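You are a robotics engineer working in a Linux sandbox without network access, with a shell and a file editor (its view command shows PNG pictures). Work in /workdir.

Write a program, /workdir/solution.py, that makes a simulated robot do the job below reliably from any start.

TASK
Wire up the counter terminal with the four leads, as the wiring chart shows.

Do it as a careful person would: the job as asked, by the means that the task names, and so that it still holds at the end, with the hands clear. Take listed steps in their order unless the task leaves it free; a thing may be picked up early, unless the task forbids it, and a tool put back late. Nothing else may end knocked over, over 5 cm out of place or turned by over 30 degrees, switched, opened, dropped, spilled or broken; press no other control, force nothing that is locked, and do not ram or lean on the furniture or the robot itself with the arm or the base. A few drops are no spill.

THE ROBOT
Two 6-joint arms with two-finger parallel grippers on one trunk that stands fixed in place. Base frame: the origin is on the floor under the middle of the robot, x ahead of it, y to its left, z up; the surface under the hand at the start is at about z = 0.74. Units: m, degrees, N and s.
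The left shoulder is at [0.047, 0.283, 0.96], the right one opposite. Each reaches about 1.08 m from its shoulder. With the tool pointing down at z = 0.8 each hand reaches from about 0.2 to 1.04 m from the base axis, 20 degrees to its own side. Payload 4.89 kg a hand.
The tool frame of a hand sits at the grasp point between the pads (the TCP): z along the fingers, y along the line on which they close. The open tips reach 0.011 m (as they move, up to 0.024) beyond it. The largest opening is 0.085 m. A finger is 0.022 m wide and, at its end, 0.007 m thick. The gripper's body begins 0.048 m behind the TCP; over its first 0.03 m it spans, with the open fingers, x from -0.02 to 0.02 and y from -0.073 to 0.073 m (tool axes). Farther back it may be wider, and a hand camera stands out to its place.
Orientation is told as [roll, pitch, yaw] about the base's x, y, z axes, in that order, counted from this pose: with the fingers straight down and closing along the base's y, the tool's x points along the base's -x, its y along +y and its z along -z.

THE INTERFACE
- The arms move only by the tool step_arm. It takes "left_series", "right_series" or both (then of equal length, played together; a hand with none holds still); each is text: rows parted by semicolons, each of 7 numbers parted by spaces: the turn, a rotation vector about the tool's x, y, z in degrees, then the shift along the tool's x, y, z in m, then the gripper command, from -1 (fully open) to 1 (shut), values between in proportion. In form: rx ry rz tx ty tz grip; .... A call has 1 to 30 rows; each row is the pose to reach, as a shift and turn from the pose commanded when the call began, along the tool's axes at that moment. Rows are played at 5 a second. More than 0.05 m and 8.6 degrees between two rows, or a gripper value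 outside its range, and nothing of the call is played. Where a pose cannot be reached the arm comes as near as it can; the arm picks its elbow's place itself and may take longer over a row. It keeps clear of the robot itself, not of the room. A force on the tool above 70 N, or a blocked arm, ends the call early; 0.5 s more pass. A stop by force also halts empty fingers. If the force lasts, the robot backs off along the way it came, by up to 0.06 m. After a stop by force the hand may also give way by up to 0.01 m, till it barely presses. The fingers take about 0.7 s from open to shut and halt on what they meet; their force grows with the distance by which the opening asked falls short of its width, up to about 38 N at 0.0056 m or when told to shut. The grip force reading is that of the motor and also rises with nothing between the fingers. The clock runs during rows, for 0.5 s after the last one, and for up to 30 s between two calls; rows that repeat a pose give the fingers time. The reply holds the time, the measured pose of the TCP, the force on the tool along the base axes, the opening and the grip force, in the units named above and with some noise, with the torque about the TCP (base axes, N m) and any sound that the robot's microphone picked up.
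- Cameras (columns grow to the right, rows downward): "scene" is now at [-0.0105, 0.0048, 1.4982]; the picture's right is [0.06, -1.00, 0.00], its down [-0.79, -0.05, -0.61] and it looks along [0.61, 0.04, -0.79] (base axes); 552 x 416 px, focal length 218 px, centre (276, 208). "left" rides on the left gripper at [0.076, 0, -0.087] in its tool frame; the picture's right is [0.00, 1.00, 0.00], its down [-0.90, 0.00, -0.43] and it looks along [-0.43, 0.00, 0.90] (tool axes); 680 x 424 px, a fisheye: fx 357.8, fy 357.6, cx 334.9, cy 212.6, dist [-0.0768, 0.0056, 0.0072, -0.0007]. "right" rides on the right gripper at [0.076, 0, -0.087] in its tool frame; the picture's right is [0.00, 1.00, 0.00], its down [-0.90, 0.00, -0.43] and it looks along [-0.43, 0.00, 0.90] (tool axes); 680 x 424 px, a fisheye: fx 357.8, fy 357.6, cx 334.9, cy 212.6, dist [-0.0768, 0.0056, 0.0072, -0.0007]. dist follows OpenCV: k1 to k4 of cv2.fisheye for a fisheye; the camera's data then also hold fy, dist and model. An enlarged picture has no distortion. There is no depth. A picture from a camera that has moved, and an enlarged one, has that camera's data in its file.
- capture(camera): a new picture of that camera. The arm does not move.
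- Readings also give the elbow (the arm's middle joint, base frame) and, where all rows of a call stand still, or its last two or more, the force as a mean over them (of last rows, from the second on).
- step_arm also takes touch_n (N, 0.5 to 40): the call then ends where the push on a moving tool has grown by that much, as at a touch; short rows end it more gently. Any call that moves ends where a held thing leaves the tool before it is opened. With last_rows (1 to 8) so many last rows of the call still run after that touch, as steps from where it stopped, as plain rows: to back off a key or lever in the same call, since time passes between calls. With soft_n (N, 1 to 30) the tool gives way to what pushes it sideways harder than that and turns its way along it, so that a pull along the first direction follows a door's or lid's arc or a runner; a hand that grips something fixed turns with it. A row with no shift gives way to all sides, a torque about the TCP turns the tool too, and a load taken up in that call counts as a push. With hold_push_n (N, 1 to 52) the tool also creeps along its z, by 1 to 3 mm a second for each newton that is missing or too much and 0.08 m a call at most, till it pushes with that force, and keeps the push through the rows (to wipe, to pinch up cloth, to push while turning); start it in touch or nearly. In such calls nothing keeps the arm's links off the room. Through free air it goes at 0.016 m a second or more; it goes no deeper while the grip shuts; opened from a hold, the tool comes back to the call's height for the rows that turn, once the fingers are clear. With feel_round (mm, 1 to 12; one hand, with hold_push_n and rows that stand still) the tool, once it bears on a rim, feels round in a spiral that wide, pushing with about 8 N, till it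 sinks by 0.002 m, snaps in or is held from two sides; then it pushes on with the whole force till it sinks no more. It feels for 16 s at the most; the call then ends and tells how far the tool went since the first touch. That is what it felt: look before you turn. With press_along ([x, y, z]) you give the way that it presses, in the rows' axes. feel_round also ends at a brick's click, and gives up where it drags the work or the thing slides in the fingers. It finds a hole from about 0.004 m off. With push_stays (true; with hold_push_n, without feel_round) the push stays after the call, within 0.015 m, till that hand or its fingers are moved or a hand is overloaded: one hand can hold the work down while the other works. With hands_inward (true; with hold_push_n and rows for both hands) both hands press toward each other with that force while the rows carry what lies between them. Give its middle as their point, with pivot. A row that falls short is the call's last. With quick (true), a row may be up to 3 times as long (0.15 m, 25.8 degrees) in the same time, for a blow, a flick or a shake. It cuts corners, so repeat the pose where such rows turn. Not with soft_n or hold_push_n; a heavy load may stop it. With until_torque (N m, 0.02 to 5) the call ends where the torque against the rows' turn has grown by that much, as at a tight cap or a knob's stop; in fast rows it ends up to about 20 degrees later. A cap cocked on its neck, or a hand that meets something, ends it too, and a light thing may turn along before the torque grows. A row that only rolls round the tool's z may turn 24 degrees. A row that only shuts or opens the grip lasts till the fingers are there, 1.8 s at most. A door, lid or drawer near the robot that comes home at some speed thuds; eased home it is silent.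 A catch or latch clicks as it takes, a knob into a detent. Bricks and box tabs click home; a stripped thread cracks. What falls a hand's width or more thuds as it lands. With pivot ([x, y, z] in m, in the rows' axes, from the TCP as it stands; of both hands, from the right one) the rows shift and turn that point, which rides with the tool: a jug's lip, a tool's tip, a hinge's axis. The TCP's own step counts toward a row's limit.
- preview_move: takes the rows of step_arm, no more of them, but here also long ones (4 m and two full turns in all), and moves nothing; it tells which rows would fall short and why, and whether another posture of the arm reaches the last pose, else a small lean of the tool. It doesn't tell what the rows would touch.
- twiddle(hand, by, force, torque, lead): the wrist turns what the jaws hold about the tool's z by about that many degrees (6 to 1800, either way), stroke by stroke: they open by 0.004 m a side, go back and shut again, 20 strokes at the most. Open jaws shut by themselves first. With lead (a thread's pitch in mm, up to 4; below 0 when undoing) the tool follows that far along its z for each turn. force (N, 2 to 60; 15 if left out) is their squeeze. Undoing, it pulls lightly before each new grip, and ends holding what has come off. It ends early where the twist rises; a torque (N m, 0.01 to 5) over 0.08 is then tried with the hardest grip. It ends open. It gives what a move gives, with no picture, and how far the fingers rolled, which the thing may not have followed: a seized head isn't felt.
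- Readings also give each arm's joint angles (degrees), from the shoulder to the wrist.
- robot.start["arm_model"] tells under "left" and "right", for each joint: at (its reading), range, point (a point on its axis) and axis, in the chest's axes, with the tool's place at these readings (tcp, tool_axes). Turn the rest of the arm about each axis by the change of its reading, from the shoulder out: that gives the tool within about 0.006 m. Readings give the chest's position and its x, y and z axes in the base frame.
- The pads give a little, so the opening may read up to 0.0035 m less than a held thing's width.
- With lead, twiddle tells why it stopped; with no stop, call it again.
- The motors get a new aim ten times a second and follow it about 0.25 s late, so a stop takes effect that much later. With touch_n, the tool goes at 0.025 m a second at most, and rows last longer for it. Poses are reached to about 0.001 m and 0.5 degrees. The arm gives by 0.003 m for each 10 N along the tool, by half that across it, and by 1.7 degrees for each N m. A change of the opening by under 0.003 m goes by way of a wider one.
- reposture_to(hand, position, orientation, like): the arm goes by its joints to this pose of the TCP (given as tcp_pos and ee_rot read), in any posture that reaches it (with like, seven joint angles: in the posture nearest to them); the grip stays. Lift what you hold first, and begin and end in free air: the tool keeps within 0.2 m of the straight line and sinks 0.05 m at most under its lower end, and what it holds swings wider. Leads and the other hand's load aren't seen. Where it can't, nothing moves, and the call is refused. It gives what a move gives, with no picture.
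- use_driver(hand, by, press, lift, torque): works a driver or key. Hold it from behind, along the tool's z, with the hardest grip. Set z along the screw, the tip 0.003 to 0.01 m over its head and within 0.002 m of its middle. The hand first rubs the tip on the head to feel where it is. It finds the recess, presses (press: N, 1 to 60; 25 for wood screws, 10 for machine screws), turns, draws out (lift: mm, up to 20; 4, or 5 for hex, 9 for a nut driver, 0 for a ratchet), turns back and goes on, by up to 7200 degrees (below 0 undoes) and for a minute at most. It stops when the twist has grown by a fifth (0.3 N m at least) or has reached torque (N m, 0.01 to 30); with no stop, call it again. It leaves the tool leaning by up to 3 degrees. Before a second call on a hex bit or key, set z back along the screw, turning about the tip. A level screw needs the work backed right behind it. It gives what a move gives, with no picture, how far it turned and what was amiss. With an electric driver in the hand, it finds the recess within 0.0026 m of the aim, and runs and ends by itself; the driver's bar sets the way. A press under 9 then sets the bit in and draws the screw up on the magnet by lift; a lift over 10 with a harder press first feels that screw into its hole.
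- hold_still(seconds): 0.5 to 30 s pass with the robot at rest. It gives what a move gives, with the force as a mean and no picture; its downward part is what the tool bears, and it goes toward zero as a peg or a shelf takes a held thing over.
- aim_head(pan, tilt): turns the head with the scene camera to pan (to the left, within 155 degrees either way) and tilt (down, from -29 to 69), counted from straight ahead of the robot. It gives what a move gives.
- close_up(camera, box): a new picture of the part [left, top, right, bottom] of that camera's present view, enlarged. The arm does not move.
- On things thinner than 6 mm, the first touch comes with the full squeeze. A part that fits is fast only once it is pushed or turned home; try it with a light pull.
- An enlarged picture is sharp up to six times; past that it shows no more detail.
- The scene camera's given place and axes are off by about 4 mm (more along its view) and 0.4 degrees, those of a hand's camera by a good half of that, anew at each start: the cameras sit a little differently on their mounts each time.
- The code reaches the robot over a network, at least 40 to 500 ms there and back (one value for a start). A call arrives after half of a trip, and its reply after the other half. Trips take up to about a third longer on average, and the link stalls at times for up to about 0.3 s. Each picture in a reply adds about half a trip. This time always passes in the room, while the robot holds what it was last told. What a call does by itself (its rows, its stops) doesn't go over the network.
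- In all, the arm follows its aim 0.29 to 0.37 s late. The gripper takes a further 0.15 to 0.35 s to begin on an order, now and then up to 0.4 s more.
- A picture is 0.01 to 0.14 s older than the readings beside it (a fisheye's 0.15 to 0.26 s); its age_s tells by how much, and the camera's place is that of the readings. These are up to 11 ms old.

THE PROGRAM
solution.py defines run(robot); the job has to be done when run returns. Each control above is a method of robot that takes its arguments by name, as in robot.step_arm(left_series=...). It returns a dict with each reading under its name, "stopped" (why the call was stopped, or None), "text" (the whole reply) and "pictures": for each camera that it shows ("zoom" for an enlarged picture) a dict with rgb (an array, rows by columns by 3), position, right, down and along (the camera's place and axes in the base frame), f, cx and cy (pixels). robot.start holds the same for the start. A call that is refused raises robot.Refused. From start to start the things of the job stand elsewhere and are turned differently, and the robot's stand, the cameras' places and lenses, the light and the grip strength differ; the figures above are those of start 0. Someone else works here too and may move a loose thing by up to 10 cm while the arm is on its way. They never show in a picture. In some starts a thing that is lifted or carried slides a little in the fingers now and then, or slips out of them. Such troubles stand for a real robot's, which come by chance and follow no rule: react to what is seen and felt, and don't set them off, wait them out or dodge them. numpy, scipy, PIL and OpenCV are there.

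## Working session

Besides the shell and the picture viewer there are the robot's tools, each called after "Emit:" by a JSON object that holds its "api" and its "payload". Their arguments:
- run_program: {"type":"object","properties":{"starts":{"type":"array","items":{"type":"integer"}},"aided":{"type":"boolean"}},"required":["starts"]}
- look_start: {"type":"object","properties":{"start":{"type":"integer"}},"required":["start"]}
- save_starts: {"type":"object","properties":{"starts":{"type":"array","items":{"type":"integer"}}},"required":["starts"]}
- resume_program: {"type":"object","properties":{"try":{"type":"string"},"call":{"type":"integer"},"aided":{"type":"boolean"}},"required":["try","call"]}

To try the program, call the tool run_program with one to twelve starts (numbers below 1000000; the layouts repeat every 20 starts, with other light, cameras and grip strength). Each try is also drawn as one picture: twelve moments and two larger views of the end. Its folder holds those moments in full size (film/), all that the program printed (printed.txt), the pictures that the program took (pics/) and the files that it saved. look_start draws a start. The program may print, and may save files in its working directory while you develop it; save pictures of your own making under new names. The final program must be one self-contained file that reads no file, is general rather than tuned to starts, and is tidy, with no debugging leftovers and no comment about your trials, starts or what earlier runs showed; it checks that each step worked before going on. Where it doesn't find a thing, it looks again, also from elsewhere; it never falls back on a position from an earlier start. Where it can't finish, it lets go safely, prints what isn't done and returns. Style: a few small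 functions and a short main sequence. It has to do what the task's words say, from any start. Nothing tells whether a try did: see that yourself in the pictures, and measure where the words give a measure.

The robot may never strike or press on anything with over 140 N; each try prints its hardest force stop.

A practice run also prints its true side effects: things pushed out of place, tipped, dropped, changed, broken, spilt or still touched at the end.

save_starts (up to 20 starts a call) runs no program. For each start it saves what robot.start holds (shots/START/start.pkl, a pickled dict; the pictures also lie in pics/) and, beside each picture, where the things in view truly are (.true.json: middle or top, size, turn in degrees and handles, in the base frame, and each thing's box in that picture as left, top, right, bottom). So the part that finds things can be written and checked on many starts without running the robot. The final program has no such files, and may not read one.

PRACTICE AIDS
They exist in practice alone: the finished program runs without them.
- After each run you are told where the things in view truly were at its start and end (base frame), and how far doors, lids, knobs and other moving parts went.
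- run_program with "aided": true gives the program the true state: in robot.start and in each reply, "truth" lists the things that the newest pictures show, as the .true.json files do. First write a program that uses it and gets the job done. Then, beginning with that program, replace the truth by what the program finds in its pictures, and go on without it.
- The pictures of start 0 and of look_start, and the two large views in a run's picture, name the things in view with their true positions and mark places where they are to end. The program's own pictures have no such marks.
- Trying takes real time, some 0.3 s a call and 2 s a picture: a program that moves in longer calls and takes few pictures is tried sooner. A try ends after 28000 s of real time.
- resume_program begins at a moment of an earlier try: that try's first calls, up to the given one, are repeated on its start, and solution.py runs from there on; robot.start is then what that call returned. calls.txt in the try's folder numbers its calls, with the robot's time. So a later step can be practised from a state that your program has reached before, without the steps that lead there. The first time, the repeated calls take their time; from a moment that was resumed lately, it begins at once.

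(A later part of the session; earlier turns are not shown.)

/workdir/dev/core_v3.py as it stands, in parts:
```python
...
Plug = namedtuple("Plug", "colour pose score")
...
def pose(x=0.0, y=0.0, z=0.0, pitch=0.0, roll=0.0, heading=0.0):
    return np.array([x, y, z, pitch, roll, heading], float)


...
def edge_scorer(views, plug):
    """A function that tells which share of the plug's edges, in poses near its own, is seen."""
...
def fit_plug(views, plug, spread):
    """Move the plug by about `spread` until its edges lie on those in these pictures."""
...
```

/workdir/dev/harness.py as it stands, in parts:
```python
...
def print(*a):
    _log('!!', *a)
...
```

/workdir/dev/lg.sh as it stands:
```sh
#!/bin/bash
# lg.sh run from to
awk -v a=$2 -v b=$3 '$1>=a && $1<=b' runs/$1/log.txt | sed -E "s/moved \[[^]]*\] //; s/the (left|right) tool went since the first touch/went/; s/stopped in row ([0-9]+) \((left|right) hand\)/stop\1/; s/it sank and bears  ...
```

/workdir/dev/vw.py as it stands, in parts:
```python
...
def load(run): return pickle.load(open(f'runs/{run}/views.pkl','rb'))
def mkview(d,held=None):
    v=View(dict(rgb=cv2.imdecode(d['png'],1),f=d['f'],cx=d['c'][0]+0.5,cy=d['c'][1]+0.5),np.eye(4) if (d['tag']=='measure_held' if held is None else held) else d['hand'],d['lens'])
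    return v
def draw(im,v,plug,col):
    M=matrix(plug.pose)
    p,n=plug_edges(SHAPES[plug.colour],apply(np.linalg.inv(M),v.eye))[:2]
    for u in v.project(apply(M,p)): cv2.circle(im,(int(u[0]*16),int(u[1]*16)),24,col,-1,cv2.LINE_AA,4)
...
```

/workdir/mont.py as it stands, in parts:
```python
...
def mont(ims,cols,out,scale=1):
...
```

View /workdir/v/a.png

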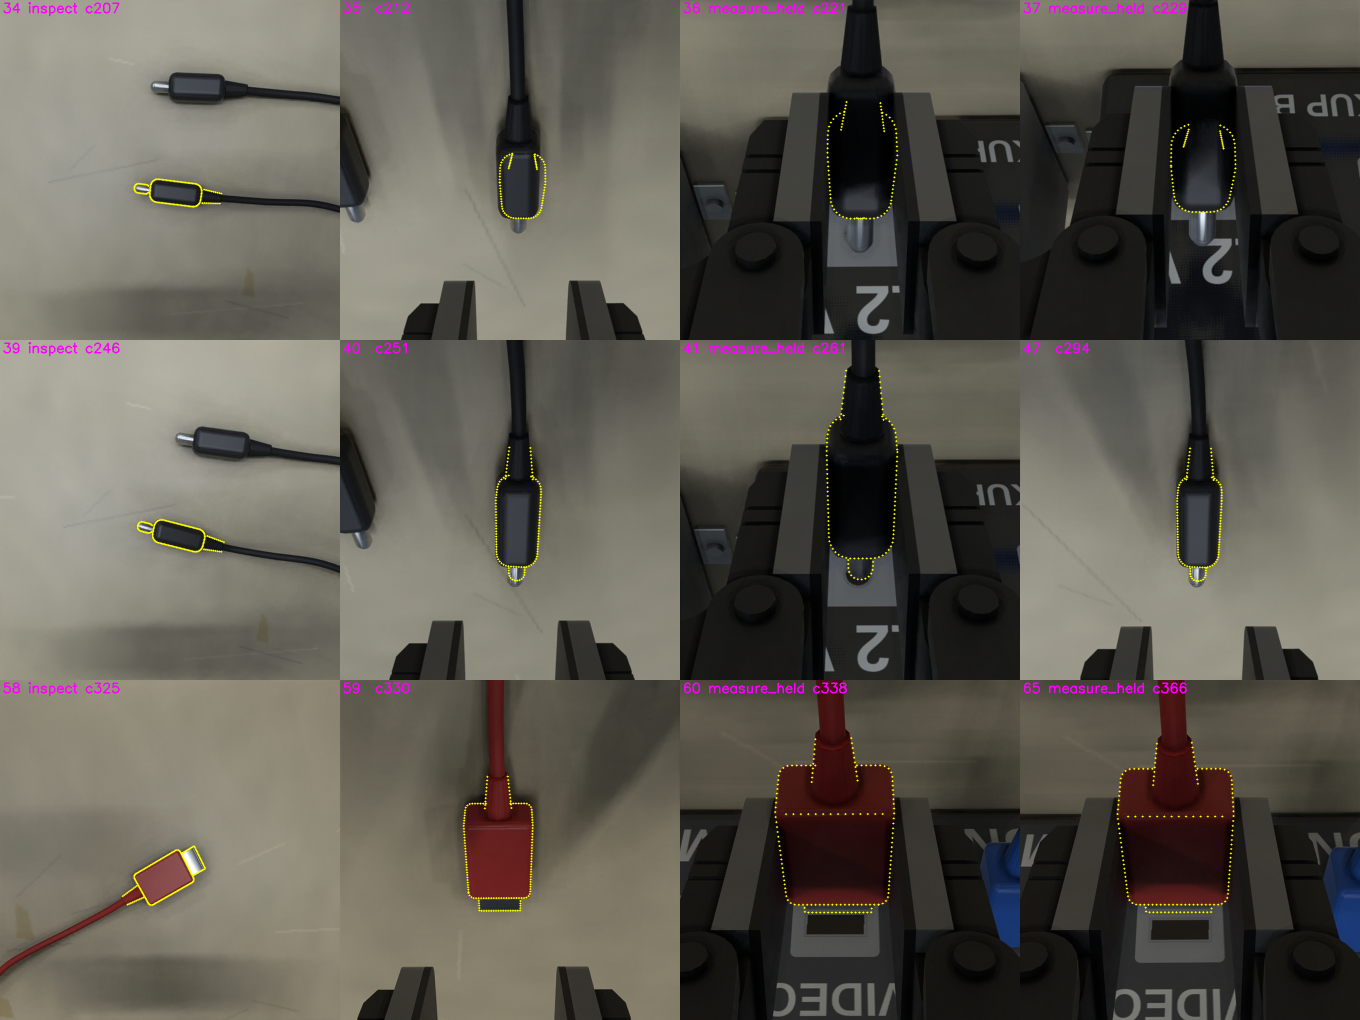

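```bash
cd /workdir && for r in runs/015_* runs/014_*; do echo -n "${r:14} "; grep " row " $r/log.txt | grep -v preview| sed -E 's/.*row \[[^]]*\] //; s/\x27//g' | tr -d '\n'; grep "fit locate" $r/log.txt | sed -E 's/.*\] (bla|blu|red|whi)[a-z]* \[[-0-9.]+ [-0-9.]+ ([-0-9.]+) ([-0-9.]+) .* sc 0.([0-9.]+).*/ \1\2\/\4/' | tr -d '\n'; echo; done; dev/lg.sh 015_start209 383 408 150
```

```text
202 [[1.2 1.8 1.2 0.5 -1.1 -0.9], [-3.0 -0.7 0.2 1.9 -2.7 3.0]]  37    86    . [stopped in row 13 (left hand): touch] [-0.1, -0.8, 0.3] [-185.2 147.9 24.3] 0.0183  65   148    . [stopped in row 13 (left hand): touch] [0.6, -0.3, 0.2] [-190.8 112.7 24.0] 0.0178  80   182    . [stopped in row 13 (left hand): touch] [-0.8, 0.7, 0.4] [-280.6 201.2 24.2] 0.0186  94   210    . [stopped in row 13 (left hand): touch] [-0.1, 0.1, -0.2] [-96.3 223.0 24.2] 0.0185 111   251    . [stopped in row 13 (right hand): touch] [0.7, 0.2, 0.0] [-298.4 -129.1 24.2] 0.0186 155   344    . [stopped in row 12 (left hand): touch] [-0.2, -0.5, 0.1] [-34.0 234.2 59.3] 0.0151 156   348    . [the left tool went since the first touch: [0.0095, 0.0001, 0.0014], heard: snap, stopped in row 6 (left hand): it sank and bears again, or is held from two sides] [-1.4, -0.5, 0.2] [-21.8 234.5 60.8] 0.0147 183   395    . [stopped in row 12 (left hand): touch] [0.3, 0.6, 0.0] [-35.1 43.3 59.6] 0.015 184   399    . [the left tool went since the first touch: [0.0092, -0.0001, 0.0012], heard: snap, stopped in row 6 (left hand): it sank and bears again, or is held from two sides] [-0.4, 0.6, 0.3] [-23.2 43.0 60.7] 0.015 210   448    . [stopped in row 9 (left hand): touch] [-0.6, 0.9, 0.5] [-35.5 326.7 59.9] 0.0129 211   452    . [the left tool went since the first touch: [0.0079, -0.0005, 0.0012], heard: snap, stopped in row 6 (left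 hand): it sank and bears again, or is held from two sides] [-1.6, 1.0, -0.3] [-24.7 326.1 61.4] 0.0129 239   504    . [stopped in row 10 (left hand): touch] [0.4, 0.2, -0.6] [-34.8 87.8 61.2] 0.0132 240   508    . [the left tool went since the first touch: [0.0076, -0.0002, 0.0012], heard: snap, stopped in row 6 (left hand): it sank and bears again, or is held from two sides] [-2.4, 1.1, 0.1] [-25.4 87.2 62.7] 0.0129 267   561    . [stopped in row 9 (right hand): touch] [0.4, 0.3, 0.5] [-32.5 -201.0 60.7] 0.0199 268   565    . [the right tool went since the first touch: [0.0078, 0.0005, 0.0018], heard: snap, stopped in row 6 (right hand): it sank and bears again, or is held from two sides] [-1.4, -0.4, 0.1] [-22.5 -200.2 62.5] 0.0199 294   613    . [stopped in row 9 (right hand): touch] [0.5, 0.3, 0.9] [-33.2 0.2 60.4] 0.0201 295   618    . [the right tool went since the first touch: [0.0077, 0.0003, 0.0017], heard: snap, stopped in row 6 (right hand): it sank and bears again, or is held from two sides] [-1.8, 0.4, -0.2] [-22.9 0.1 62.1] 0.0201 319   664    . [stopped in row 11 (right hand): touch] [1.1, 0.3, 0.1] [-30.1 -334.8 60.7] 0.0169 320   674    . [the right tool went since the first touch: [0.0083, 0.0003, 0.0028], heard: snap, stopped in row 6 (right hand): it sank and bears again, or is held from two sides] [-1.8, 1.4, -0.1] [-20.4 -334.9 64.0] 0.0169 348   724    . [stopped in row 7 (right hand): touch] [-0.2, 0.5, 1.7] [-32.3 -88.2 60.1] 0.0171 349   728    . [the right tool went since the first touch: [0.0088, 0.0003, 0.0028], heard: snap, stopped in row 6 (right hand): it sank and bears again, or is held from two sides] [-0.5, -0.3, 1.0] [-21.5 -88.0 63.0] 0.0169 blu7.7/91 blu7.1/91 bla7.8/85 bla7.1/73 red5.6/86 red5.6/87 whi5.8/80 whi5.6/82
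206 [[0.3 1.7 0.7 -2.2 1.9 -1.1], [-3.3 -0.6 -2.5 1.8 0.5 1.2]]  38    88    . [stopped in row 13 (left hand): touch] [0.3, 0.7, 0.4] [-204.9 143.6 24.6] 0.0176  53   121    . [stopped in row 13 (left hand): touch] [-0.5, 0.9, 0.9] [-227.3 111.4 24.6] 0.0178  99   224    . [stopped in row 13 (right hand): touch] [-1.4, -0.5, 0.9] [-109.8 -96.8 24.7] 0.0181 159   353    . [stopped in row 11 (left hand): touch] [0.8, -0.2, 2.9] [-34.3 235.2 59.5] 0.0147 160   358    . [the left tool went since the first touch: [0.0077, -0.0003, 0.0021], heard: snap, stopped in row 6 (left hand): it sank and bears again, or is held from two sides] [-1.5, 1.1, 3.3] [-22.1 234.5 61.8] 0.0147 188   407    . [stopped in row 12 (left hand): touch] [0.8, 0.3, 0.7] [-33.8 44.1 60.3] 0.0149 189   412    . [the left tool went since the first touch: [0.0072, 0.0, 0.0017], heard: snap, stopped in row 6 (left hand): it sank and bears again, or is held from two sides] [-2.1, 0.8, 0.8] [-21.9 43.5 62.0] 0.0149 214   458    . [stopped in row 14 (left hand): touch] [0.9, 0.2, 0.2] [-31.6 327.1 62.2] 0.0126 215   462    . [the left tool went since the first touch: [0.0075, -0.0002, 0.0012], heard: snap, stopped in row 6 (left hand): it sank and bears again, or is held from two sides] [-2.2, -0.9, 3.1] [-22.8 327.0 63.6] 0.0126 245   516    . [stopped in row 13 (left hand): touch] [1.3, -0.4, -0.5] [-30.3 88.1 62.5] 0.0127 246   520    . [the left tool went since the first touch: [0.0071, -0.0003, 0.0018], heard: snap, stopped in row 6 (left hand): it sank and bears again, or is held from two sides] [-1.2, 0.9, 0.7] [-21.8 88.0 64.1] 0.0127 277   579    . [stopped in row 11 (right hand): touch] [0.8, 0.0, 0.2] [-30.5 -200.2 60.9] 0.0201 278   583    . [the right tool went since the first touch: [0.0075, 0.0001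, 0.0017], heard: snap, stopped in row 6 (right hand): it sank and bears again, or is held from two sides] [-2.6, -1.5, 0.4] [-22.0 -200.0 62.8] 0.0201 304   629    . [stopped in row 11 (right hand): touch] [0.6, 0.1, 0.0] [-33.7 -0.2 60.4] 0.0199 305   633    . [the right tool went since the first touch: [0.0077, 0.0003, 0.0021], heard: snap, stopped in row 6 (right hand): it sank and bears again, or is held from two sides] [-1.3, 0.1, -0.1] [-24.1 0.2 63.7] 0.0199 333   687    . [stopped in row 11 (right hand): touch] [-1.9, -0.4, 0.0] [-28.4 -333.1 61.9] 0.0173 334   692    . [the right tool went since the first touch: [0.0094, -0.002, 0.0019], heard: snap, stopped in row 6 (right hand): it sank and bears again, or is held from two sides] [-2.5, 0.0, -0.1] [-18.6 -335.1 64.1] 0.0169 353   727    . [stopped in row 13 (right hand): touch] [0.1, -0.7, 0.6] [-395.3 -110.1 26.6] 0.0254 362   745    . [stopped in row 9 (right hand): touch] [0.8, 0.3, 0.3] [-29.5 -87.3 62.1] 0.0172 363   749    . [the right tool went since the first touch: [0.0076, 0.0, 0.0013], heard: snap, stopped in row 6 (right hand): it sank and bears again, or is held from two sides] [-1.9, -0.3, 0.6] [-19.5 -87.8 63.3] 0.0172 blu7.0/89 blu6.6/90 bla7.2/86 bla7.0/86 red4.5/90 red5.2/89 whi5.2/83 whi5.3/85
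209 [[1.4 -2.6 -2.3 -1.2 0.9 -0.7], [-1.3 -1.0 1.4 1.6 2.2 -1.0]]  38    82    . [stopped in row 13 (left hand): touch] [0.0, -1.1, 1.4] [-216.7 199.2 24.3] 0.0185  52   112    . [stopped in row 13 (left hand): touch] [0.5, 0.3, 0.6] [-249.1 158.5 24.3] 0.0184  68   143    . [stopped in row 13 (left hand): touch] [-0.3, -0.1, 0.7] [-65.6 305.0 24.4] 0.0174  81   170    . [stopped in row 13 (left hand): touch] [0.0, 0.9, 0.0] [-66.0 286.5 24.2] 0.0183  99   210    . [stopped in row 13 (right hand): touch] [-1.2, 0.6, 0.9] [-255.2 -127.2 24.3] 0.018 113   240    . [stopped in row 13 (right hand): touch] [-0.1, 0.4, -0.8] [-236.1 -111.7 24.2] 0.0183 172   358    . [stopped in row 12 (left hand): touch] [1.0, -1.1, 0.2] [-32.5 235.8 60.5] 0.0154 173   362    . [the left tool went since the first touch: [0.0096, -0.0008, 0.0015], heard: snap, stopped in row 6 (left hand): it sank and bears again, or is held from two sides] [-3.0, 0.0, 0.4] [-21.2 235.0 61.9] 0.0147 197   404    . [stopped in row 14 (left hand): touch] [0.5, 0.7, -0.5] [-30.7 44.5 60.5] 0.0149 198   414    . [the left tool went since the first touch: [0.0072, 0.0011, 0.0018], heard: snap, stopped in row 6 (left hand): it sank and bears again, or is held from two sides] [-1.9, -1.0, 0.9] [-20.5 45.4 62.5] 0.0149 225   462    . [stopped in row 17 (left hand): touch] [-0.8, 0.3, 0.7] [-32.8 327.7 56.2] 0.0128 238   520    . [stopped in row 6 (left hand): touch] [0.3, -0.9, 2.2] [-318.8 100.8 44.3] 0.0131 266   572    . [stopped in row 9 (left hand): touch] [0.3, 0.2, 0.0] [-324.2 79.9 29.5] 0.0133 306   653    . [stopped in row 9 (left hand): touch] [0.2, 1.2, 1.3] [-287.9 62.6 29.0] 0.0133 333   704    . [stopped in row 9 (left hand): touch] [0.0, -0.3, 0.2] [-291.3 62.9 30.6] 0.0131 375   783    . [stopped in row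 11 (left hand): touch] [0.3, 0.8, -1.9] [-28.5 327.2 60.2] 0.0124 376   787    . [the left tool went since the first touch: [0.0087, -0.0001, 0.0011], heard: snap, stopped in row 6 (left hand): it sank and bears again, or is held from two sides] [-1.6, -0.6, -0.3] [-19.3 327.5 60.6] 0.0124 400   829    . [stopped in row 10 (left hand): touch] [0.1, 0.7, 1.1] [-30.4 88.6 62.6] 0.0127 401   833    . [the left tool went since the first touch: [0.0076, -0.0001, 0.0015], heard: snap, stopped in row 6 (left hand): it sank and bears again, or is held from two sides] [-1.5, -0.3, -0.1] [-19.8 88.4 64.3] 0.0127 427   880    . [stopped in row 10 (right hand): touch] [0.4, -0.4, 0.4] [-32.8 -200.3 62.9] 0.0202 428   884    . [the right tool went since the first touch: [0.0072, 0.0001, 0.0014], heard: snap, stopped in row 6 (right hand): it sank and bears again, or is held from two sides] [-1.2, -1.0, 1.4] [-23.0 -199.9 64.5] 0.0202 455   930    . [stopped in row 12 (right hand): touch] [0.1, 0.4, -0.2] [-32.4 -0.3 60.4] 0.0199 456   934    . [the right tool went since the first touch: [0.0072, 0.0008, 0.0016], heard: snap, stopped in row 6 (right hand): it sank and bears again, or is held from two sides] [-1.8, -1.5, -0.2] [-24.3 0.8 62.4] 0.0199 482   979    . [stopped in row 10 (right hand): touch] [-0.6, 0.9, -0.8] [-32.2 -334.6 61.2] 0.0173 483   985    . [the right tool went since the first touch: [0.0096, 0.0002, 0.0044], heard: snap, stopped in row 6 (right hand): it sank and bears again, or is held from two sides] [-2.2, 0.4, -0.7] [-22.5 -334.6 65.8] 0.0169 509  1029    . [stopped in row 8 (right hand): touch] [0.1, -0.1, -0.3] [-33.5 -88.1 61.6] 0.0172 510  1033    . [the right tool went since the first touch: [0.0082, 0.0006, 0.0019], heard: snap, stopped in row 6 (right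 hand): it sank and bears again, or is held from two sides] [-1.4, -0.7, 0.5] [-22.7 -87.6 63.6] 0.0168 blu6.3/87 blu6.2/86 bla12.2/74 bla11.1/79 bla10.6/77 bla10.0/81 bla8.8/74 bla7.3/83 red5.6/89 red4.9/89 whi5.4/83 whi4.7/79
210 [[1.4 -0.9 -0.6 0.9 2.3 0.9], [-0.3 -0.8 -1.9 0.8 -1.2 -1.3]]  77   162    . [stopped in row 13 (left hand): touch] [0.4, -0.5, -0.7] [-112.7 168.8 24.2] 0.018  91   188    . [stopped in row 13 (left hand): touch] [-0.5, -0.2, -0.2] [-59.1 179.1 24.2] 0.0174 109   226    . [stopped in row 13 (right hand): touch] [1.0, -0.8, 0.2] [-263.3 -190.1 24.2] 0.0185 123   255    . [stopped in row 13 (right hand): touch] [-0.8, -0.5, 0.0] [-222.6 -161.3 24.3] 0.0185 155   315    . [stopped in row 10 (left hand): touch] [-0.1, 0.4, 1.7] [-34.6 235.2 60.0] 0.015 156   320    . [the left tool went since the first touch: [0.01, -0.0003, 0.0019], heard: snap, stopped in row 6 (left hand): it sank and bears again, or is held from two sides] [-1.1, -0.4, -0.7] [-22.1 234.6 61.9] 0.015 180   360    . [stopped in row 12 (left hand): touch] [-0.2, 0.9, -0.9] [-35.1 43.1 60.5] 0.015 181   364    . [the left tool went since the first touch: [0.01, -0.0001, 0.0015], heard: snap, stopped in row 6 (left hand): it sank and bears again, or is held from two sides] [-1.1, 1.0, 0.5] [-23.0 43.2 62.3] 0.015 208   408    . [stopped in row 9 (left hand): touch] [-0.7, 0.4, -0.3] [-33.9 326.4 61.8] 0.0133 209   412    . [the left tool went since the first touch: [0.0078, -0.0001, 0.0012], heard: snap, stopped in row 6 (left hand): it sank and bears again, or is held from two sides] [-3.3, 0.1, 0.3] [-23.2 326.7 63.3] 0.0127 236   456    . [stopped in row 9 (left hand): touch] [0.2, -0.9, 0.3] [-33.6 87.7 61.5] 0.0132 237   460    . [the left tool went since the first touch: [0.0079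, -0.0003, 0.0015], heard: snap, stopped in row 6 (left hand): it sank and bears again, or is held from two sides] [-1.0, 0.0, 0.8] [-23.5 87.3 63.0] 0.0127 266   508    . [stopped in row 8 (right hand): touch] [-0.6, -0.2, 0.0] [-35.4 -201.1 60.4] 0.0199 267   512    . [the right tool went since the first touch: [0.0078, 0.0001, 0.0018], heard: snap, stopped in row 6 (right hand): it sank and bears again, or is held from two sides] [-1.4, 0.1, -0.5] [-25.0 -200.6 62.3] 0.0199 290   550    . [stopped in row 9 (right hand): touch] [-0.2, -0.1, -0.6] [-32.8 -0.3 60.9] 0.0197 291   554    . [the right tool went since the first touch: [0.0073, -0.0002, 0.0015], heard: snap, stopped in row 6 (right hand): it sank and bears again, or is held from two sides] [-2.5, 0.3, 2.4] [-22.6 -0.2 62.5] 0.0197 320   600    . [stopped in row 8 (right hand): touch] [0.2, 0.1, 0.8] [-32.2 -334.6 61.8] 0.0175 321   604    . [the right tool went since the first touch: [0.008, 0.0003, 0.0018], heard: snap, stopped in row 6 (right hand): it sank and bears again, or is held from two sides] [-2.2, -0.2, 1.8] [-21.9 -335.0 63.7] 0.0175 350   650    . [stopped in row 10 (right hand): touch] [0.3, 0.4, 0.0] [-30.4 -88.6 62.1] 0.0175 351   654    . [the right tool went since the first touch: [0.0078, 0.0001, 0.0016], heard: snap, stopped in row 6 (right hand): it sank and bears again, or is held from two sides] [-1.7, -1.1, 1.0] [-20.5 -88.2 63.9] 0.0175 blu6.1/90 blu5.8/90 bla5.5/88 bla4.9/86 red5.8/91 red5.6/91 whi5.6/89 whi5.5/89
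211 [[-0.4 -0.3 -1.2 -0.2 -3.7 -0.1], [-3.3 -1.0 2.0 2.9 -2.8 0.7]] 162   351    . [stopped in row 10 (left hand): touch] [0.6, -0.4, 1.9] [-35.0 234.8 60.4] 0.0149 163   357    . [the left tool went since the first touch: [0.0079, -0.0003, 0.0026], heard: snap, stopped in row 6 (left hand): it sank and bears again, or is held from two sides] [-1.1, 0.5, 2.7] [-22.2 234.4 63.2] 0.0149 190   405    . [stopped in row 10 (left hand): touch] [-0.2, -0.1, 0.1] [-35.3 43.5 61.1] 0.0153 191   410    . [the left tool went since the first touch: [0.0076, -0.0002, 0.0016], heard: snap, stopped in row 6 (left hand): it sank and bears again, or is held from two sides] [-2.1, 0.4, 0.5] [-22.9 43.3 62.9] 0.0148 219   460    . [stopped in row 12 (left hand): touch] [-0.5, 1.0, 2.2] [-32.4 326.5 60.5] 0.0127 220   465    . [the left tool went since the first touch: [0.0077, -0.0002, 0.0017], heard: snap, stopped in row 6 (left hand): it sank and bears again, or is held from two sides] [0.0, 0.7, 2.4] [-23.2 326.2 62.4] 0.0127 245   512    . [stopped in row 11 (left hand): touch] [-0.1, -0.1, -0.2] [-34.2 87.5 60.6] 0.0129 246   516    . [the left tool went since the first touch: [0.0077, 0.0001, 0.0016], heard: snap, stopped in row 6 (left hand): it sank and bears again, or is held from two sides] [-3.0, -1.4, 2.2] [-24.4 87.4 62.3] 0.0129 272   567    . [stopped in row 9 (right hand): touch] [0.3, 0.1, 2.0] [-31.5 -200.0 61.6] 0.0199 273   578    . [the right tool went since the first touch: [0.0084, -0.0007, 0.003], heard: snap, stopped in row 6 (right hand): it sank and bears again, or is held from two sides] [-1.6, 0.5, 1.0] [-20.7 -201.0 64.5] 0.0199 296   621    . [stopped in row 10 (right hand): touch] [0.0, 0.7, -0.6] [-33.4 -0.2 61.5] 0.02 297   625    . [the right tool went since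 the first touch: [0.0075, 0.0005, 0.0016], heard: snap, stopped in row 6 (right hand): it sank and bears again, or is held from two sides] [-2.0, -0.7, 1.3] [-23.5 0.2 63.3] 0.02 323   672    . [stopped in row 9 (right hand): touch] [1.1, -0.2, 1.4] [-32.2 -335.5 61.8] 0.0173 324   677    . [the right tool went since the first touch: [0.0084, 0.0001, 0.0023], heard: snap, stopped in row 6 (right hand): it sank and bears again, or is held from two sides] [-2.7, -0.5, 2.7] [-21.9 -335.2 64.3] 0.0169 349   724    . [stopped in row 11 (right hand): touch] [0.8, -0.4, -0.7] [-31.8 -87.8 62.9] 0.0166 350   728    . [the right tool went since the first touch: [0.0082, -0.0004, 0.002], heard: snap, stopped in row 6 (right hand): it sank and bears again, or is held from two sides] [-2.6, -0.6, 0.2] [-22.2 -88.4 65.1] 0.0166 blu7.4/90 blu7.3/91 bla7.2/88 bla7.2/85 red5.8/90 red5.9/91 whi6.2/86 whi6.2/86
< truncated lines 6-20 >
...nd bears again, or is held from two sides] [-1.7, -0.2, 1.5] [-26.5 -199.9 63.2] 0.02 294   649    . [stopped in row 14 (right hand): touch] [0.8, 0.2, -1.1] [-31.6 -0.3 63.0] 0.02 295   658    . [the right tool went since the first touch: [0.0064, 0.0008, 0.0013], heard: snap, stopped in row 6 (right hand): it sank and bears again, or is held from two sides] [-2.1, -1.5, 0.4] [-24.1 0.4 64.5] 0.02 323   714    . [stopped in row 12 (right hand): touch] [0.6, 0.4, 2.4] [-31.9 -335.1 61.6] 0.0169 324   723    . [the right tool went since the first touch: [0.0077, -0.0003, 0.0016], heard: snap, stopped in row 6 (right hand): it sank and bears again, or is held from two sides] [-3.6, 0.0, 1.9] [-22.8 -335.3 63.6] 0.0169 350   775    . [stopped in row 10 (right hand): touch] [0.5, -1.0, 0.2] [-33.9 -87.7 62.9] 0.0168 351   780    . [the right tool went since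 the first touch: [0.0079, 0.0, 0.0017], heard: snap, stopped in row 6 (right hand): it sank and bears again, or is held from two sides] [-2.0, -0.6, 0.7] [-23.7 -88.2 64.8] 0.0168 blu7.7/92 blu7.5/92 bla7.2/88 bla7.2/87 red5.7/90 red5.3/92 whi5.7/86 whi5.4/85
112 [[0.7 -0.2 1.1 -0.3 -1.4 -2.1], [-1.5 -0.3 2.2 -1.2 -1.7 -0.7]] 108   246    . [stopped in row 13 (left hand): touch] [-0.3, 0.1, 0.0] [-31.8 235.6 59.6] 0.0152 109   251    . [the left tool went since the first touch: [0.0073, -0.0001, 0.0016], heard: snap, stopped in row 6 (left hand): it sank and bears again, or is held from two sides] [-2.3, 0.6, -1.2] [-21.7 235.6 61.2] 0.0147 135   297    . [stopped in row 11 (left hand): touch] [0.5, 1.9, 0.4] [-36.1 43.6 59.7] 0.0151 136   302    . [the left tool went since the first touch: [0.0102, 0.0002, 0.0015], heard: snap, stopped in row 6 (left hand): it sank and bears again, or is held from two sides] [-1.8, 0.5, 1.0] [-22.8 44.2 61.2] 0.0148 166   355    . [stopped in row 11 (left hand): touch] [-0.1, 2.3, 0.4] [-34.2 327.2 61.6] 0.0128 167   360    . [the left tool went since the first touch: [0.0077, 0.0002, 0.0017], heard: snap, stopped in row 6 (left hand): it sank and bears again, or is held from two sides] [-2.1, 2.6, 0.7] [-23.8 327.3 63.5] 0.0128 195   410    . [stopped in row 10 (left hand): touch] [-0.9, 0.6, 0.2] [-33.6 88.8 61.7] 0.0128 196   414    . [the left tool went since the first touch: [0.0077, 0.0001, 0.0016], heard: snap, stopped in row 6 (left hand): it sank and bears again, or is held from two sides] [-0.8, 0.5, 0.3] [-22.9 88.8 63.5] 0.0128 223   467    . [stopped in row 11 (right hand): touch] [0.9, -0.4, -0.6] [-31.3 -199.4 62.3] 0.0199 224   472    . [the right tool went since the first touch: [0.0079, -0.0001, 0.0021], heard: snap,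 stopped in row 6 (right hand): it sank and bears again, or is held from two sides] [-1.5, -0.4, 1.0] [-22.7 -199.3 64.8] 0.0199 250   518    . [stopped in row 12 (right hand): touch] [0.9, 0.3, -0.1] [-32.0 0.5 60.4] 0.0202 251   527    . [the right tool went since the first touch: [0.0068, 0.0004, 0.0008], heard: snap, stopped in row 6 (right hand): it sank and bears again, or is held from two sides] [-0.6, 0.3, 0.7] [-24.4 1.1 61.5] 0.0202 281   581    . [stopped in row 7 (right hand): touch] [-0.3, 0.6, 0.4] [-33.1 -334.0 61.3] 0.0169 282   585    . [the right tool went since the first touch: [0.0079, 0.0005, 0.0019], heard: snap, stopped in row 6 (right hand): it sank and bears again, or is held from two sides] [-2.1, 1.2, 1.7] [-22.8 -333.9 63.4] 0.0169 307   632    . [stopped in row 10 (right hand): touch] [-1.4, 0.3, -0.9] [-31.9 -87.7 61.4] 0.0174 308   638    . [the right tool went since the first touch: [0.0093, 0.0002, 0.0041], heard: snap, stopped in row 6 (right hand): it sank and bears again, or is held from two sides] [-3.1, -1.5, 0.7] [-22.4 -87.4 65.9] 0.0174 blu7.1/91 blu6.9/91 bla7.6/89 bla7.5/87 red5.5/88 red5.8/90 whi6.3/76 whi5.8/75
113 [[-2.1 -1.6 3.7 -2.4 -2.7 0.8], [-2.8 -0.3 -1.2 2.1 1.0 1.7]]  50   115    . [stopped in row 13 (left hand): touch] [0.4, -0.3, 0.0] [-258.0 122.4 24.4] 0.0184  64   144    . [stopped in row 13 (left hand): touch] [-1.1, -0.4, 0.5] [-102.1 244.2 24.1] 0.0186  96   215    . [stopped in row 13 (right hand): touch] [0.1, -0.5, 0.3] [-241.9 -266.4 24.0] 0.0178 139   307    . [stopped in row 13 (left hand): touch] [1.2, -0.2, -0.7] [-32.4 235.6 59.4] 0.0154 140   312    . [the left tool went since the first touch: [0.0075, 0.0001, 0.0019], heard: snap, stopped in row 6 (left hand): it sank and bears again, or is held from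 two sides] [-2.5, 0.3, 0.2] [-21.3 235.7 61.5] 0.0148 163   354    . [stopped in row 14 (left hand): touch] [0.8, -0.7, -0.7] [-32.4 44.9 59.7] 0.0152 164   361    . [the left tool went since the first touch: [0.0073, -0.0001, 0.0019], heard: snap, stopped in row 6 (left hand): it sank and bears again, or is held from two sides] [-2.4, 0.6, -0.2] [-22.4 44.5 62.0] 0.015 192   412    . [stopped in row 14 (left hand): touch] [-0.1, 0.5, 1.0] [-30.5 327.4 60.7] 0.0131 193   421    . [the left tool went since the first touch: [0.007, 0.0005, 0.0013], heard: snap, stopped in row 6 (left hand): it sank and bears again, or is held from two sides] [-2.4, -0.5, -0.4] [-23.0 327.8 62.4] 0.0126 219   469    . [stopped in row 11 (left hand): touch] [0.0, 1.5, -0.3] [-32.0 88.5 62.1] 0.0128 220   472    . [the left tool went since the first touch: [0.0076, 0.0001, 0.0014], heard: snap, stopped in row 6 (left hand): it sank and bears again, or is held from two sides] [-1.9, 1.3, 0.0] [-22.1 88.4 63.5] 0.0128 247   526    . [stopped in row 11 (right hand): touch] [0.1, -0.1, -0.6] [-34.6 -199.5 62.3] 0.0199 248   530    . [the right tool went since the first touch: [0.0082, 0.0002, 0.0024], heard: snap, stopped in row 6 (right hand): it sank and bears again, or is held from two sides] [-2.0, 0.3, 0.1] [-24.1 -199.1 64.6] 0.0199 273   574    . [stopped in row 11 (right hand): touch] [-0.5, 0.1, 1.1] [-33.7 0.9 62.5] 0.0196 274   579    . [the right tool went since the first touch: [0.0075, 0.0001, 0.0018], heard: snap, stopped in row 6 (right hand): it sank and bears again, or is held from two sides] [-2.8, -0.3, 1.5] [-23.8 1.3 64.4] 0.0196 301   628    . [stopped in row 12 (right hand): touch] [0.7, 0.2, -0.4] [-31.7 -334.9 62.7] 0.0175 302   643    . [the right tool went since the first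 touch: [0.0076, 0.0013, 0.0025], heard: snap, stopped in row 6 (right hand): it sank and bears again, or is held from two sides] [-2.6, -0.5, -1.2] [-23.3 -333.4 65.3] 0.0172 330   692    . [stopped in row 9 (right hand): touch] [1.0, 0.0, 2.2] [-33.1 -86.5 62.6] 0.0171 331   696    . [the right tool went since the first touch: [0.0086, -0.0004, 0.0028], heard: snap, stopped in row 6 (right hand): it sank and bears again, or is held from two sides] [-2.0, -0.6, 1.3] [-22.2 -87.2 65.7] 0.0171 blu7.7/87 blu7.0/88 bla6.9/83 bla7.7/85 red4.2/85 red5.3/85 whi5.3/79 whi4.8/77
114 [[1.4 0.3 0.1 2.6 -1.1 -0.6], [1.0 0.6 -4.6 0.3 0.8 0.2]]  66   158    . [stopped in row 13 (left hand): touch] [-0.6, -0.2, 1.1] [-66.6 203.4 23.5] 0.0187 274   626    . [stopped in row 14 (left hand): touch] [0.6, -0.1, -0.4] [-33.0 235.5 58.2] 0.0151 275   632    . [the left tool went since the first touch: [0.0074, -0.0001, 0.0016], heard: snap, stopped in row 6 (left hand): it sank and bears again, or is held from two sides] [-0.7, -0.8, -0.2] [-22.5 235.2 60.1] 0.0144 299   679    . [stopped in row 13 (left hand): touch] [1.1, 1.2, -0.8] [-33.7 44.0 60.3] 0.0146 300   684    . [the left tool went since the first touch: [0.0086, -0.0002, 0.0012], heard: snap, stopped in row 6 (left hand): it sank and bears again, or is held from two sides] [-1.3, 0.0, 0.0] [-22.9 43.6 61.7] 0.0146 327   738    . [stopped in row 10 (left hand): touch] [0.4, 1.4, 2.5] [-32.9 327.5 59.7] 0.0132 328   742    . [the left tool went since the first touch: [0.008, 0.0, 0.0022], heard: snap, stopped in row 6 (left hand): it sank and bears again, or is held from two sides] [-1.7, 0.3, 0.6] [-22.2 327.4 62.0] 0.0129 354   794    . [stopped in row 9 (left hand): touch] [-0.1, 0.9, 1.3] [-33.8 88.2 61.1] 0.0128 355   798    .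 [the left tool went since the first touch: [0.0082, -0.0003, 0.0016], heard: snap, stopped in row 6 (left hand): it sank and bears again, or is held from two sides] [-2.1, 1.6, 0.3] [-23.0 88.1 62.4] 0.0128 383   854    . [stopped in row 11 (right hand): touch] [-0.7, 0.3, 0.3] [-33.1 -201.2 61.2] 0.0199 384   858    . [the right tool went since the first touch: [0.0071, 0.0004, 0.0011], heard: snap, stopped in row 6 (right hand): it sank and bears again, or is held from two sides] [-1.6, 0.0, 0.7] [-23.5 -200.0 62.5] 0.0199 409   905    . [stopped in row 8 (right hand): touch] [0.5, -0.4, -0.7] [-33.2 0.7 60.8] 0.0199 410   909    . [the right tool went since the first touch: [0.0081, 0.0002, 0.0019], heard: snap, stopped in row 6 (right hand): it sank and bears again, or is held from two sides] [-2.5, -0.3, 1.6] [-22.8 0.7 62.7] 0.0199 527  1173    . [stopped in row 13 (right hand): touch] [-0.6, -0.5, 1.2] [-316.2 21.2 23.4] 0.0183 557  1241    . [stopped in row 13 (right hand): touch] [-0.2, 0.6, 1.2] [-276.7 -36.1 23.5] 0.0186 585  1303    . [stopped in row 8 (right hand): touch] [0.1, 0.7, 0.1] [-32.2 -334.7 61.4] 0.0173 586  1307    . [the right tool went since the first touch: [0.0076, -0.0001, 0.0014], heard: snap, stopped in row 6 (right hand): it sank and bears again, or is held from two sides] [-2.8, -0.5, -0.1] [-21.7 -334.8 62.6] 0.0168 613  1362    . [stopped in row 9 (right hand): touch] [-0.1, -0.7, -0.8] [-31.6 -87.4 58.7] 0.0169 614  1368    . [the right tool went since the first touch: [0.0097, -0.0005, 0.0031], heard: snap, stopped in row 6 (right hand): it sank and bears again, or is held from two sides] [-2.9, -0.7, 0.5] [-21.6 -88.0 62.0] 0.0168 blu8.1/91 blu8.1/90 blu8.1/90 blu7.5/88 bla7.8/85 bla7.9/86 red5.3/91 red5.5/90 whi5.7/82 whi5.7/83
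117 [[-0.8 -1.2 3.0 -3.6 -0.4 -0.4], [0.7 2.0 -4.2 2.5 -3.1 -0.1]]  38    86    . [stopped in row 13 (left hand): touch] [-0.2, 0.8, -0.1] [-235.7 218.0 23.8] 0.0182  83   187    . [stopped in row 13 (right hand): touch] [-0.1, 0.1, -0.7] [-172.2 -177.3 24.1] 0.0187 140   306    . [stopped in row 13 (left hand): touch] [0.1, 0.5, -0.8] [-32.7 235.1 59.7] 0.0154 141   311    . [the left tool went since the first touch: [0.0075, -0.0004, 0.0021], heard: snap, stopped in row 6 (left hand): it sank and bears again, or is held from two sides] [-3.4, -0.1, -0.7] [-22.2 234.5 62.1] 0.0149 165   353    . [stopped in row 14 (left hand): touch] [1.1, 0.8, -1.3] [-32.5 43.8 59.0] 0.0148 166   362    . [the left tool went since the first touch: [0.0076, 0.0005, 0.0023], heard: snap, stopped in row 6 (left hand): it sank and bears again, or is held from two sides] [-2.7, 1.0, 0.5] [-22.0 43.9 61.5] 0.0148 178   384    . [stopped in row 13 (left hand): touch] [0.3, 0.6, 0.4] [-270.5 98.5 23.9] 0.0176 193   416    . [stopped in row 13 (left hand): touch] [0.5, -0.3, 0.8] [-103.3 134.8 23.9] 0.0181 267   576    . [stopped in row 13 (left hand): touch] [-0.8, -0.3, 1.1] [-222.5 243.1 23.9] 0.0176 295   636    . [stopped in row 13 (left hand): touch] [-0.6, -0.3, 1.8] [-295.1 82.4 23.7] 0.026 331   695    . [stopped in row 10 (left hand): touch] [1.0, -1.6, 1.5] [-34.9 326.5 61.5] 0.013 332   700    . [the left tool went since the first touch: [0.0076, -0.0007, 0.0011], heard: snap, stopped in row 6 (left hand): it sank and bears again, or is held from two sides] [-0.9, 0.0, 0.2] [-24.7 326.0 62.7] 0.013 358   746    . [stopped in row 10 (left hand): touch] [0.2, 0.5, -0.3] [-35.0 87.7 61.4] 0.0128 359   751    . [the left tool went since the first touch: [0.0079, -0.0001, 0.0017], heard: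 snap, stopped in row 6 (left hand): it sank and bears again, or is held from two sides] [-0.7, 1.6, -1.6] [-24.6 87.7 63.2] 0.0129 386   802    . [stopped in row 8 (right hand): touch] [-0.5, 0.6, 0.0] [-33.4 -199.9 61.8] 0.02 387   806    . [the right tool went since the first touch: [0.0077, -0.0001, 0.0017], heard: snap, stopped in row 6 (right hand): it sank and bears again, or is held from two sides] [-1.0, -0.1, 1.1] [-23.2 -199.9 63.3] 0.02 411   848    . [stopped in row 10 (right hand): touch] [-0.2, 0.0, 0.5] [-33.3 0.2 60.7] 0.0198 412   852    . [the right tool went since the first touch: [0.0079, 0.0, 0.0017], heard: snap, stopped in row 6 (right hand): it sank and bears again, or is held from two sides] [-1.5, -1.1, -0.4] [-23.1 0.3 62.6] 0.0198 439   902    . [stopped in row 8 (right hand): touch] [-0.3, -0.1, -0.1] [-32.4 -335.1 61.7] 0.0172 440   906    . [the right tool went since the first touch: [0.0077, 0.0, 0.0017], heard: snap, stopped in row 6 (right hand): it sank and bears again, or is held from two sides] [-3.5, -0.5, 0.7] [-22.1 -335.0 63.4] 0.0172 467   954    . [stopped in row 6 (right hand): touch] [0.1, -0.5, -0.3] [-33.0 -88.5 60.0] 0.0167 468   958    . [the right tool went since the first touch: [0.0079, 0.0003, 0.002], heard: snap, stopped in row 6 (right hand): it sank and bears again, or is held from two sides] [-1.2, -0.2, 0.4] [-21.9 -87.8 62.6] 0.0167 blu6.1/91 blu5.6/91 bla6.5/85 bla6.5/86 red6.6/92 red6.6/93 whi6.2/87 whi6.4/87
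 383 796 search 62 [(bla, [-367 104 6.5 -120], 0.95)]
 383 796 CHOOSE black [-367 104 6.5 0 0 -120] terminal DC IN {blue: 0, black: 0}
 385 800 fit inspect [63] black [-366.7 105.1 6.8 0 0 -114.3] sc 0.88 
 386 800 grasp 15 ([-362.9 113.7 27.2 -20 0 -114.3], 0.021, 0.0)
 390 808 fit locate [63, 64] black [-367.5 105.6 7.3 0 -1.1 -114.1] sc 0.83 
 391 808 grasp 15 ([-363.7 114.1 27.2 -20 0 -114.1], 0.021, 0.0)
 394 817 shut 0.0132 [-363.2 113.7 27.3 -20.1 -0.3 -114.3]
 397 823 fit measure_held [65] black [0.5 -0.5 -23.6 15 0 0] sc 0.43 
 400 829 . [stop10: touch] [0.1, 0.7, 1.1] [-30.4 88.6 62.6] 0.0127
 401 833 . [went: [0.0076, -0.0001, 0.0015], heard: snap, stop6: sank] [-1.5, -0.3, -0.1] [-19.8 88.4 64.3] 0.0127
 401 833 insert terminal DC IN True [1.8 -0 1.6 4 0.3 -0]
 406 840 fit seated [66] black [-14.9 88.2 40.1 -0.1 0 -0.1] sc 0.75 
 406 840 home terminal DC IN True
```

```bash
cd /workdir
cat > dev/t9.py <<'E'
from dev.vw import *
V=load('015_start209');ims=[]
for a,b in ((34,35),(39,40),(46,47)):
    vs=[mkview(V[a]),mkview(V[b])];pl=Plug(*V[b]['fits'][0]['plug'])
    spread = pose(0.0015, 0.0015, 0.002, 5, 8, 2)
    for g,k in ((pose(),.15),(pose(),.5),(pose(z=.003,pitch=-12),1),(pose(z=.002,roll=45),1)):
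        o=fit_plug(vs,pl._replace(pose=pl.pose+g),spread*k)
        print(a,o.pose*[1e3,1e3,1e3,1,1,1],'%.2f'%o.score,['%.2f'%edge_scorer([v],o)([o.pose],.0002)[0] for v in vs])
        im=np.ascontiguousarray(vs[1].rgb[...,::-1]);im=(255*(im/255)**.6).astype('u1');draw(im,vs[1],o,(0,255,255));ims.append(im[160:520,270:440])
mont(ims,8,'v/a.png',1)
E
python3 -m dev.t9
```

```text
34 [-322.2   85.6    6.8   -0.1    0.   -97. ] 0.70 ['0.87', '0.50']
34 [-322.6   85.9    6.4   -2.9    5.3  -96.3] 0.70 ['0.72', '0.67']
34 [-322.8   85.8    5.8   -7.2    9.7  -94.4] 0.69 ['0.67', '0.71']
34 [-321.7   85.6    7.2    1.4   26.4  -97.5] 0.68 ['0.84', '0.49']
39 [-323.8   78.3    6.7   -0.     0.6 -103.4] 0.70 ['0.88', '0.48']
39 [-324.    78.4    6.1    2.     1.9 -102.4] 0.76 ['0.83', '0.66']
39 [-324.3   78.4    9.8  -12.6    3.3 -102.9] 0.81 ['0.78', '0.85']
39 [-324.1   78.3   10.9   -2.4   17.7 -102.7] 0.70 ['0.81', '0.58']
46 [-288.6   58.8    6.    -0.2    0.1 -109.3] 0.65 ['0.86', '0.41']
46 [-289.    59.1    8.3   -3.7    3.  -108.4] 0.74 ['0.78', '0.71']
46 [-289.    59.7    9.6  -11.8    3.1 -108.7] 0.79 ['0.73', '0.85']
46 [-288.9   59.4   10.5   -4.7   16.2 -108. ] 0.69 ['0.78', '0.58']
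```

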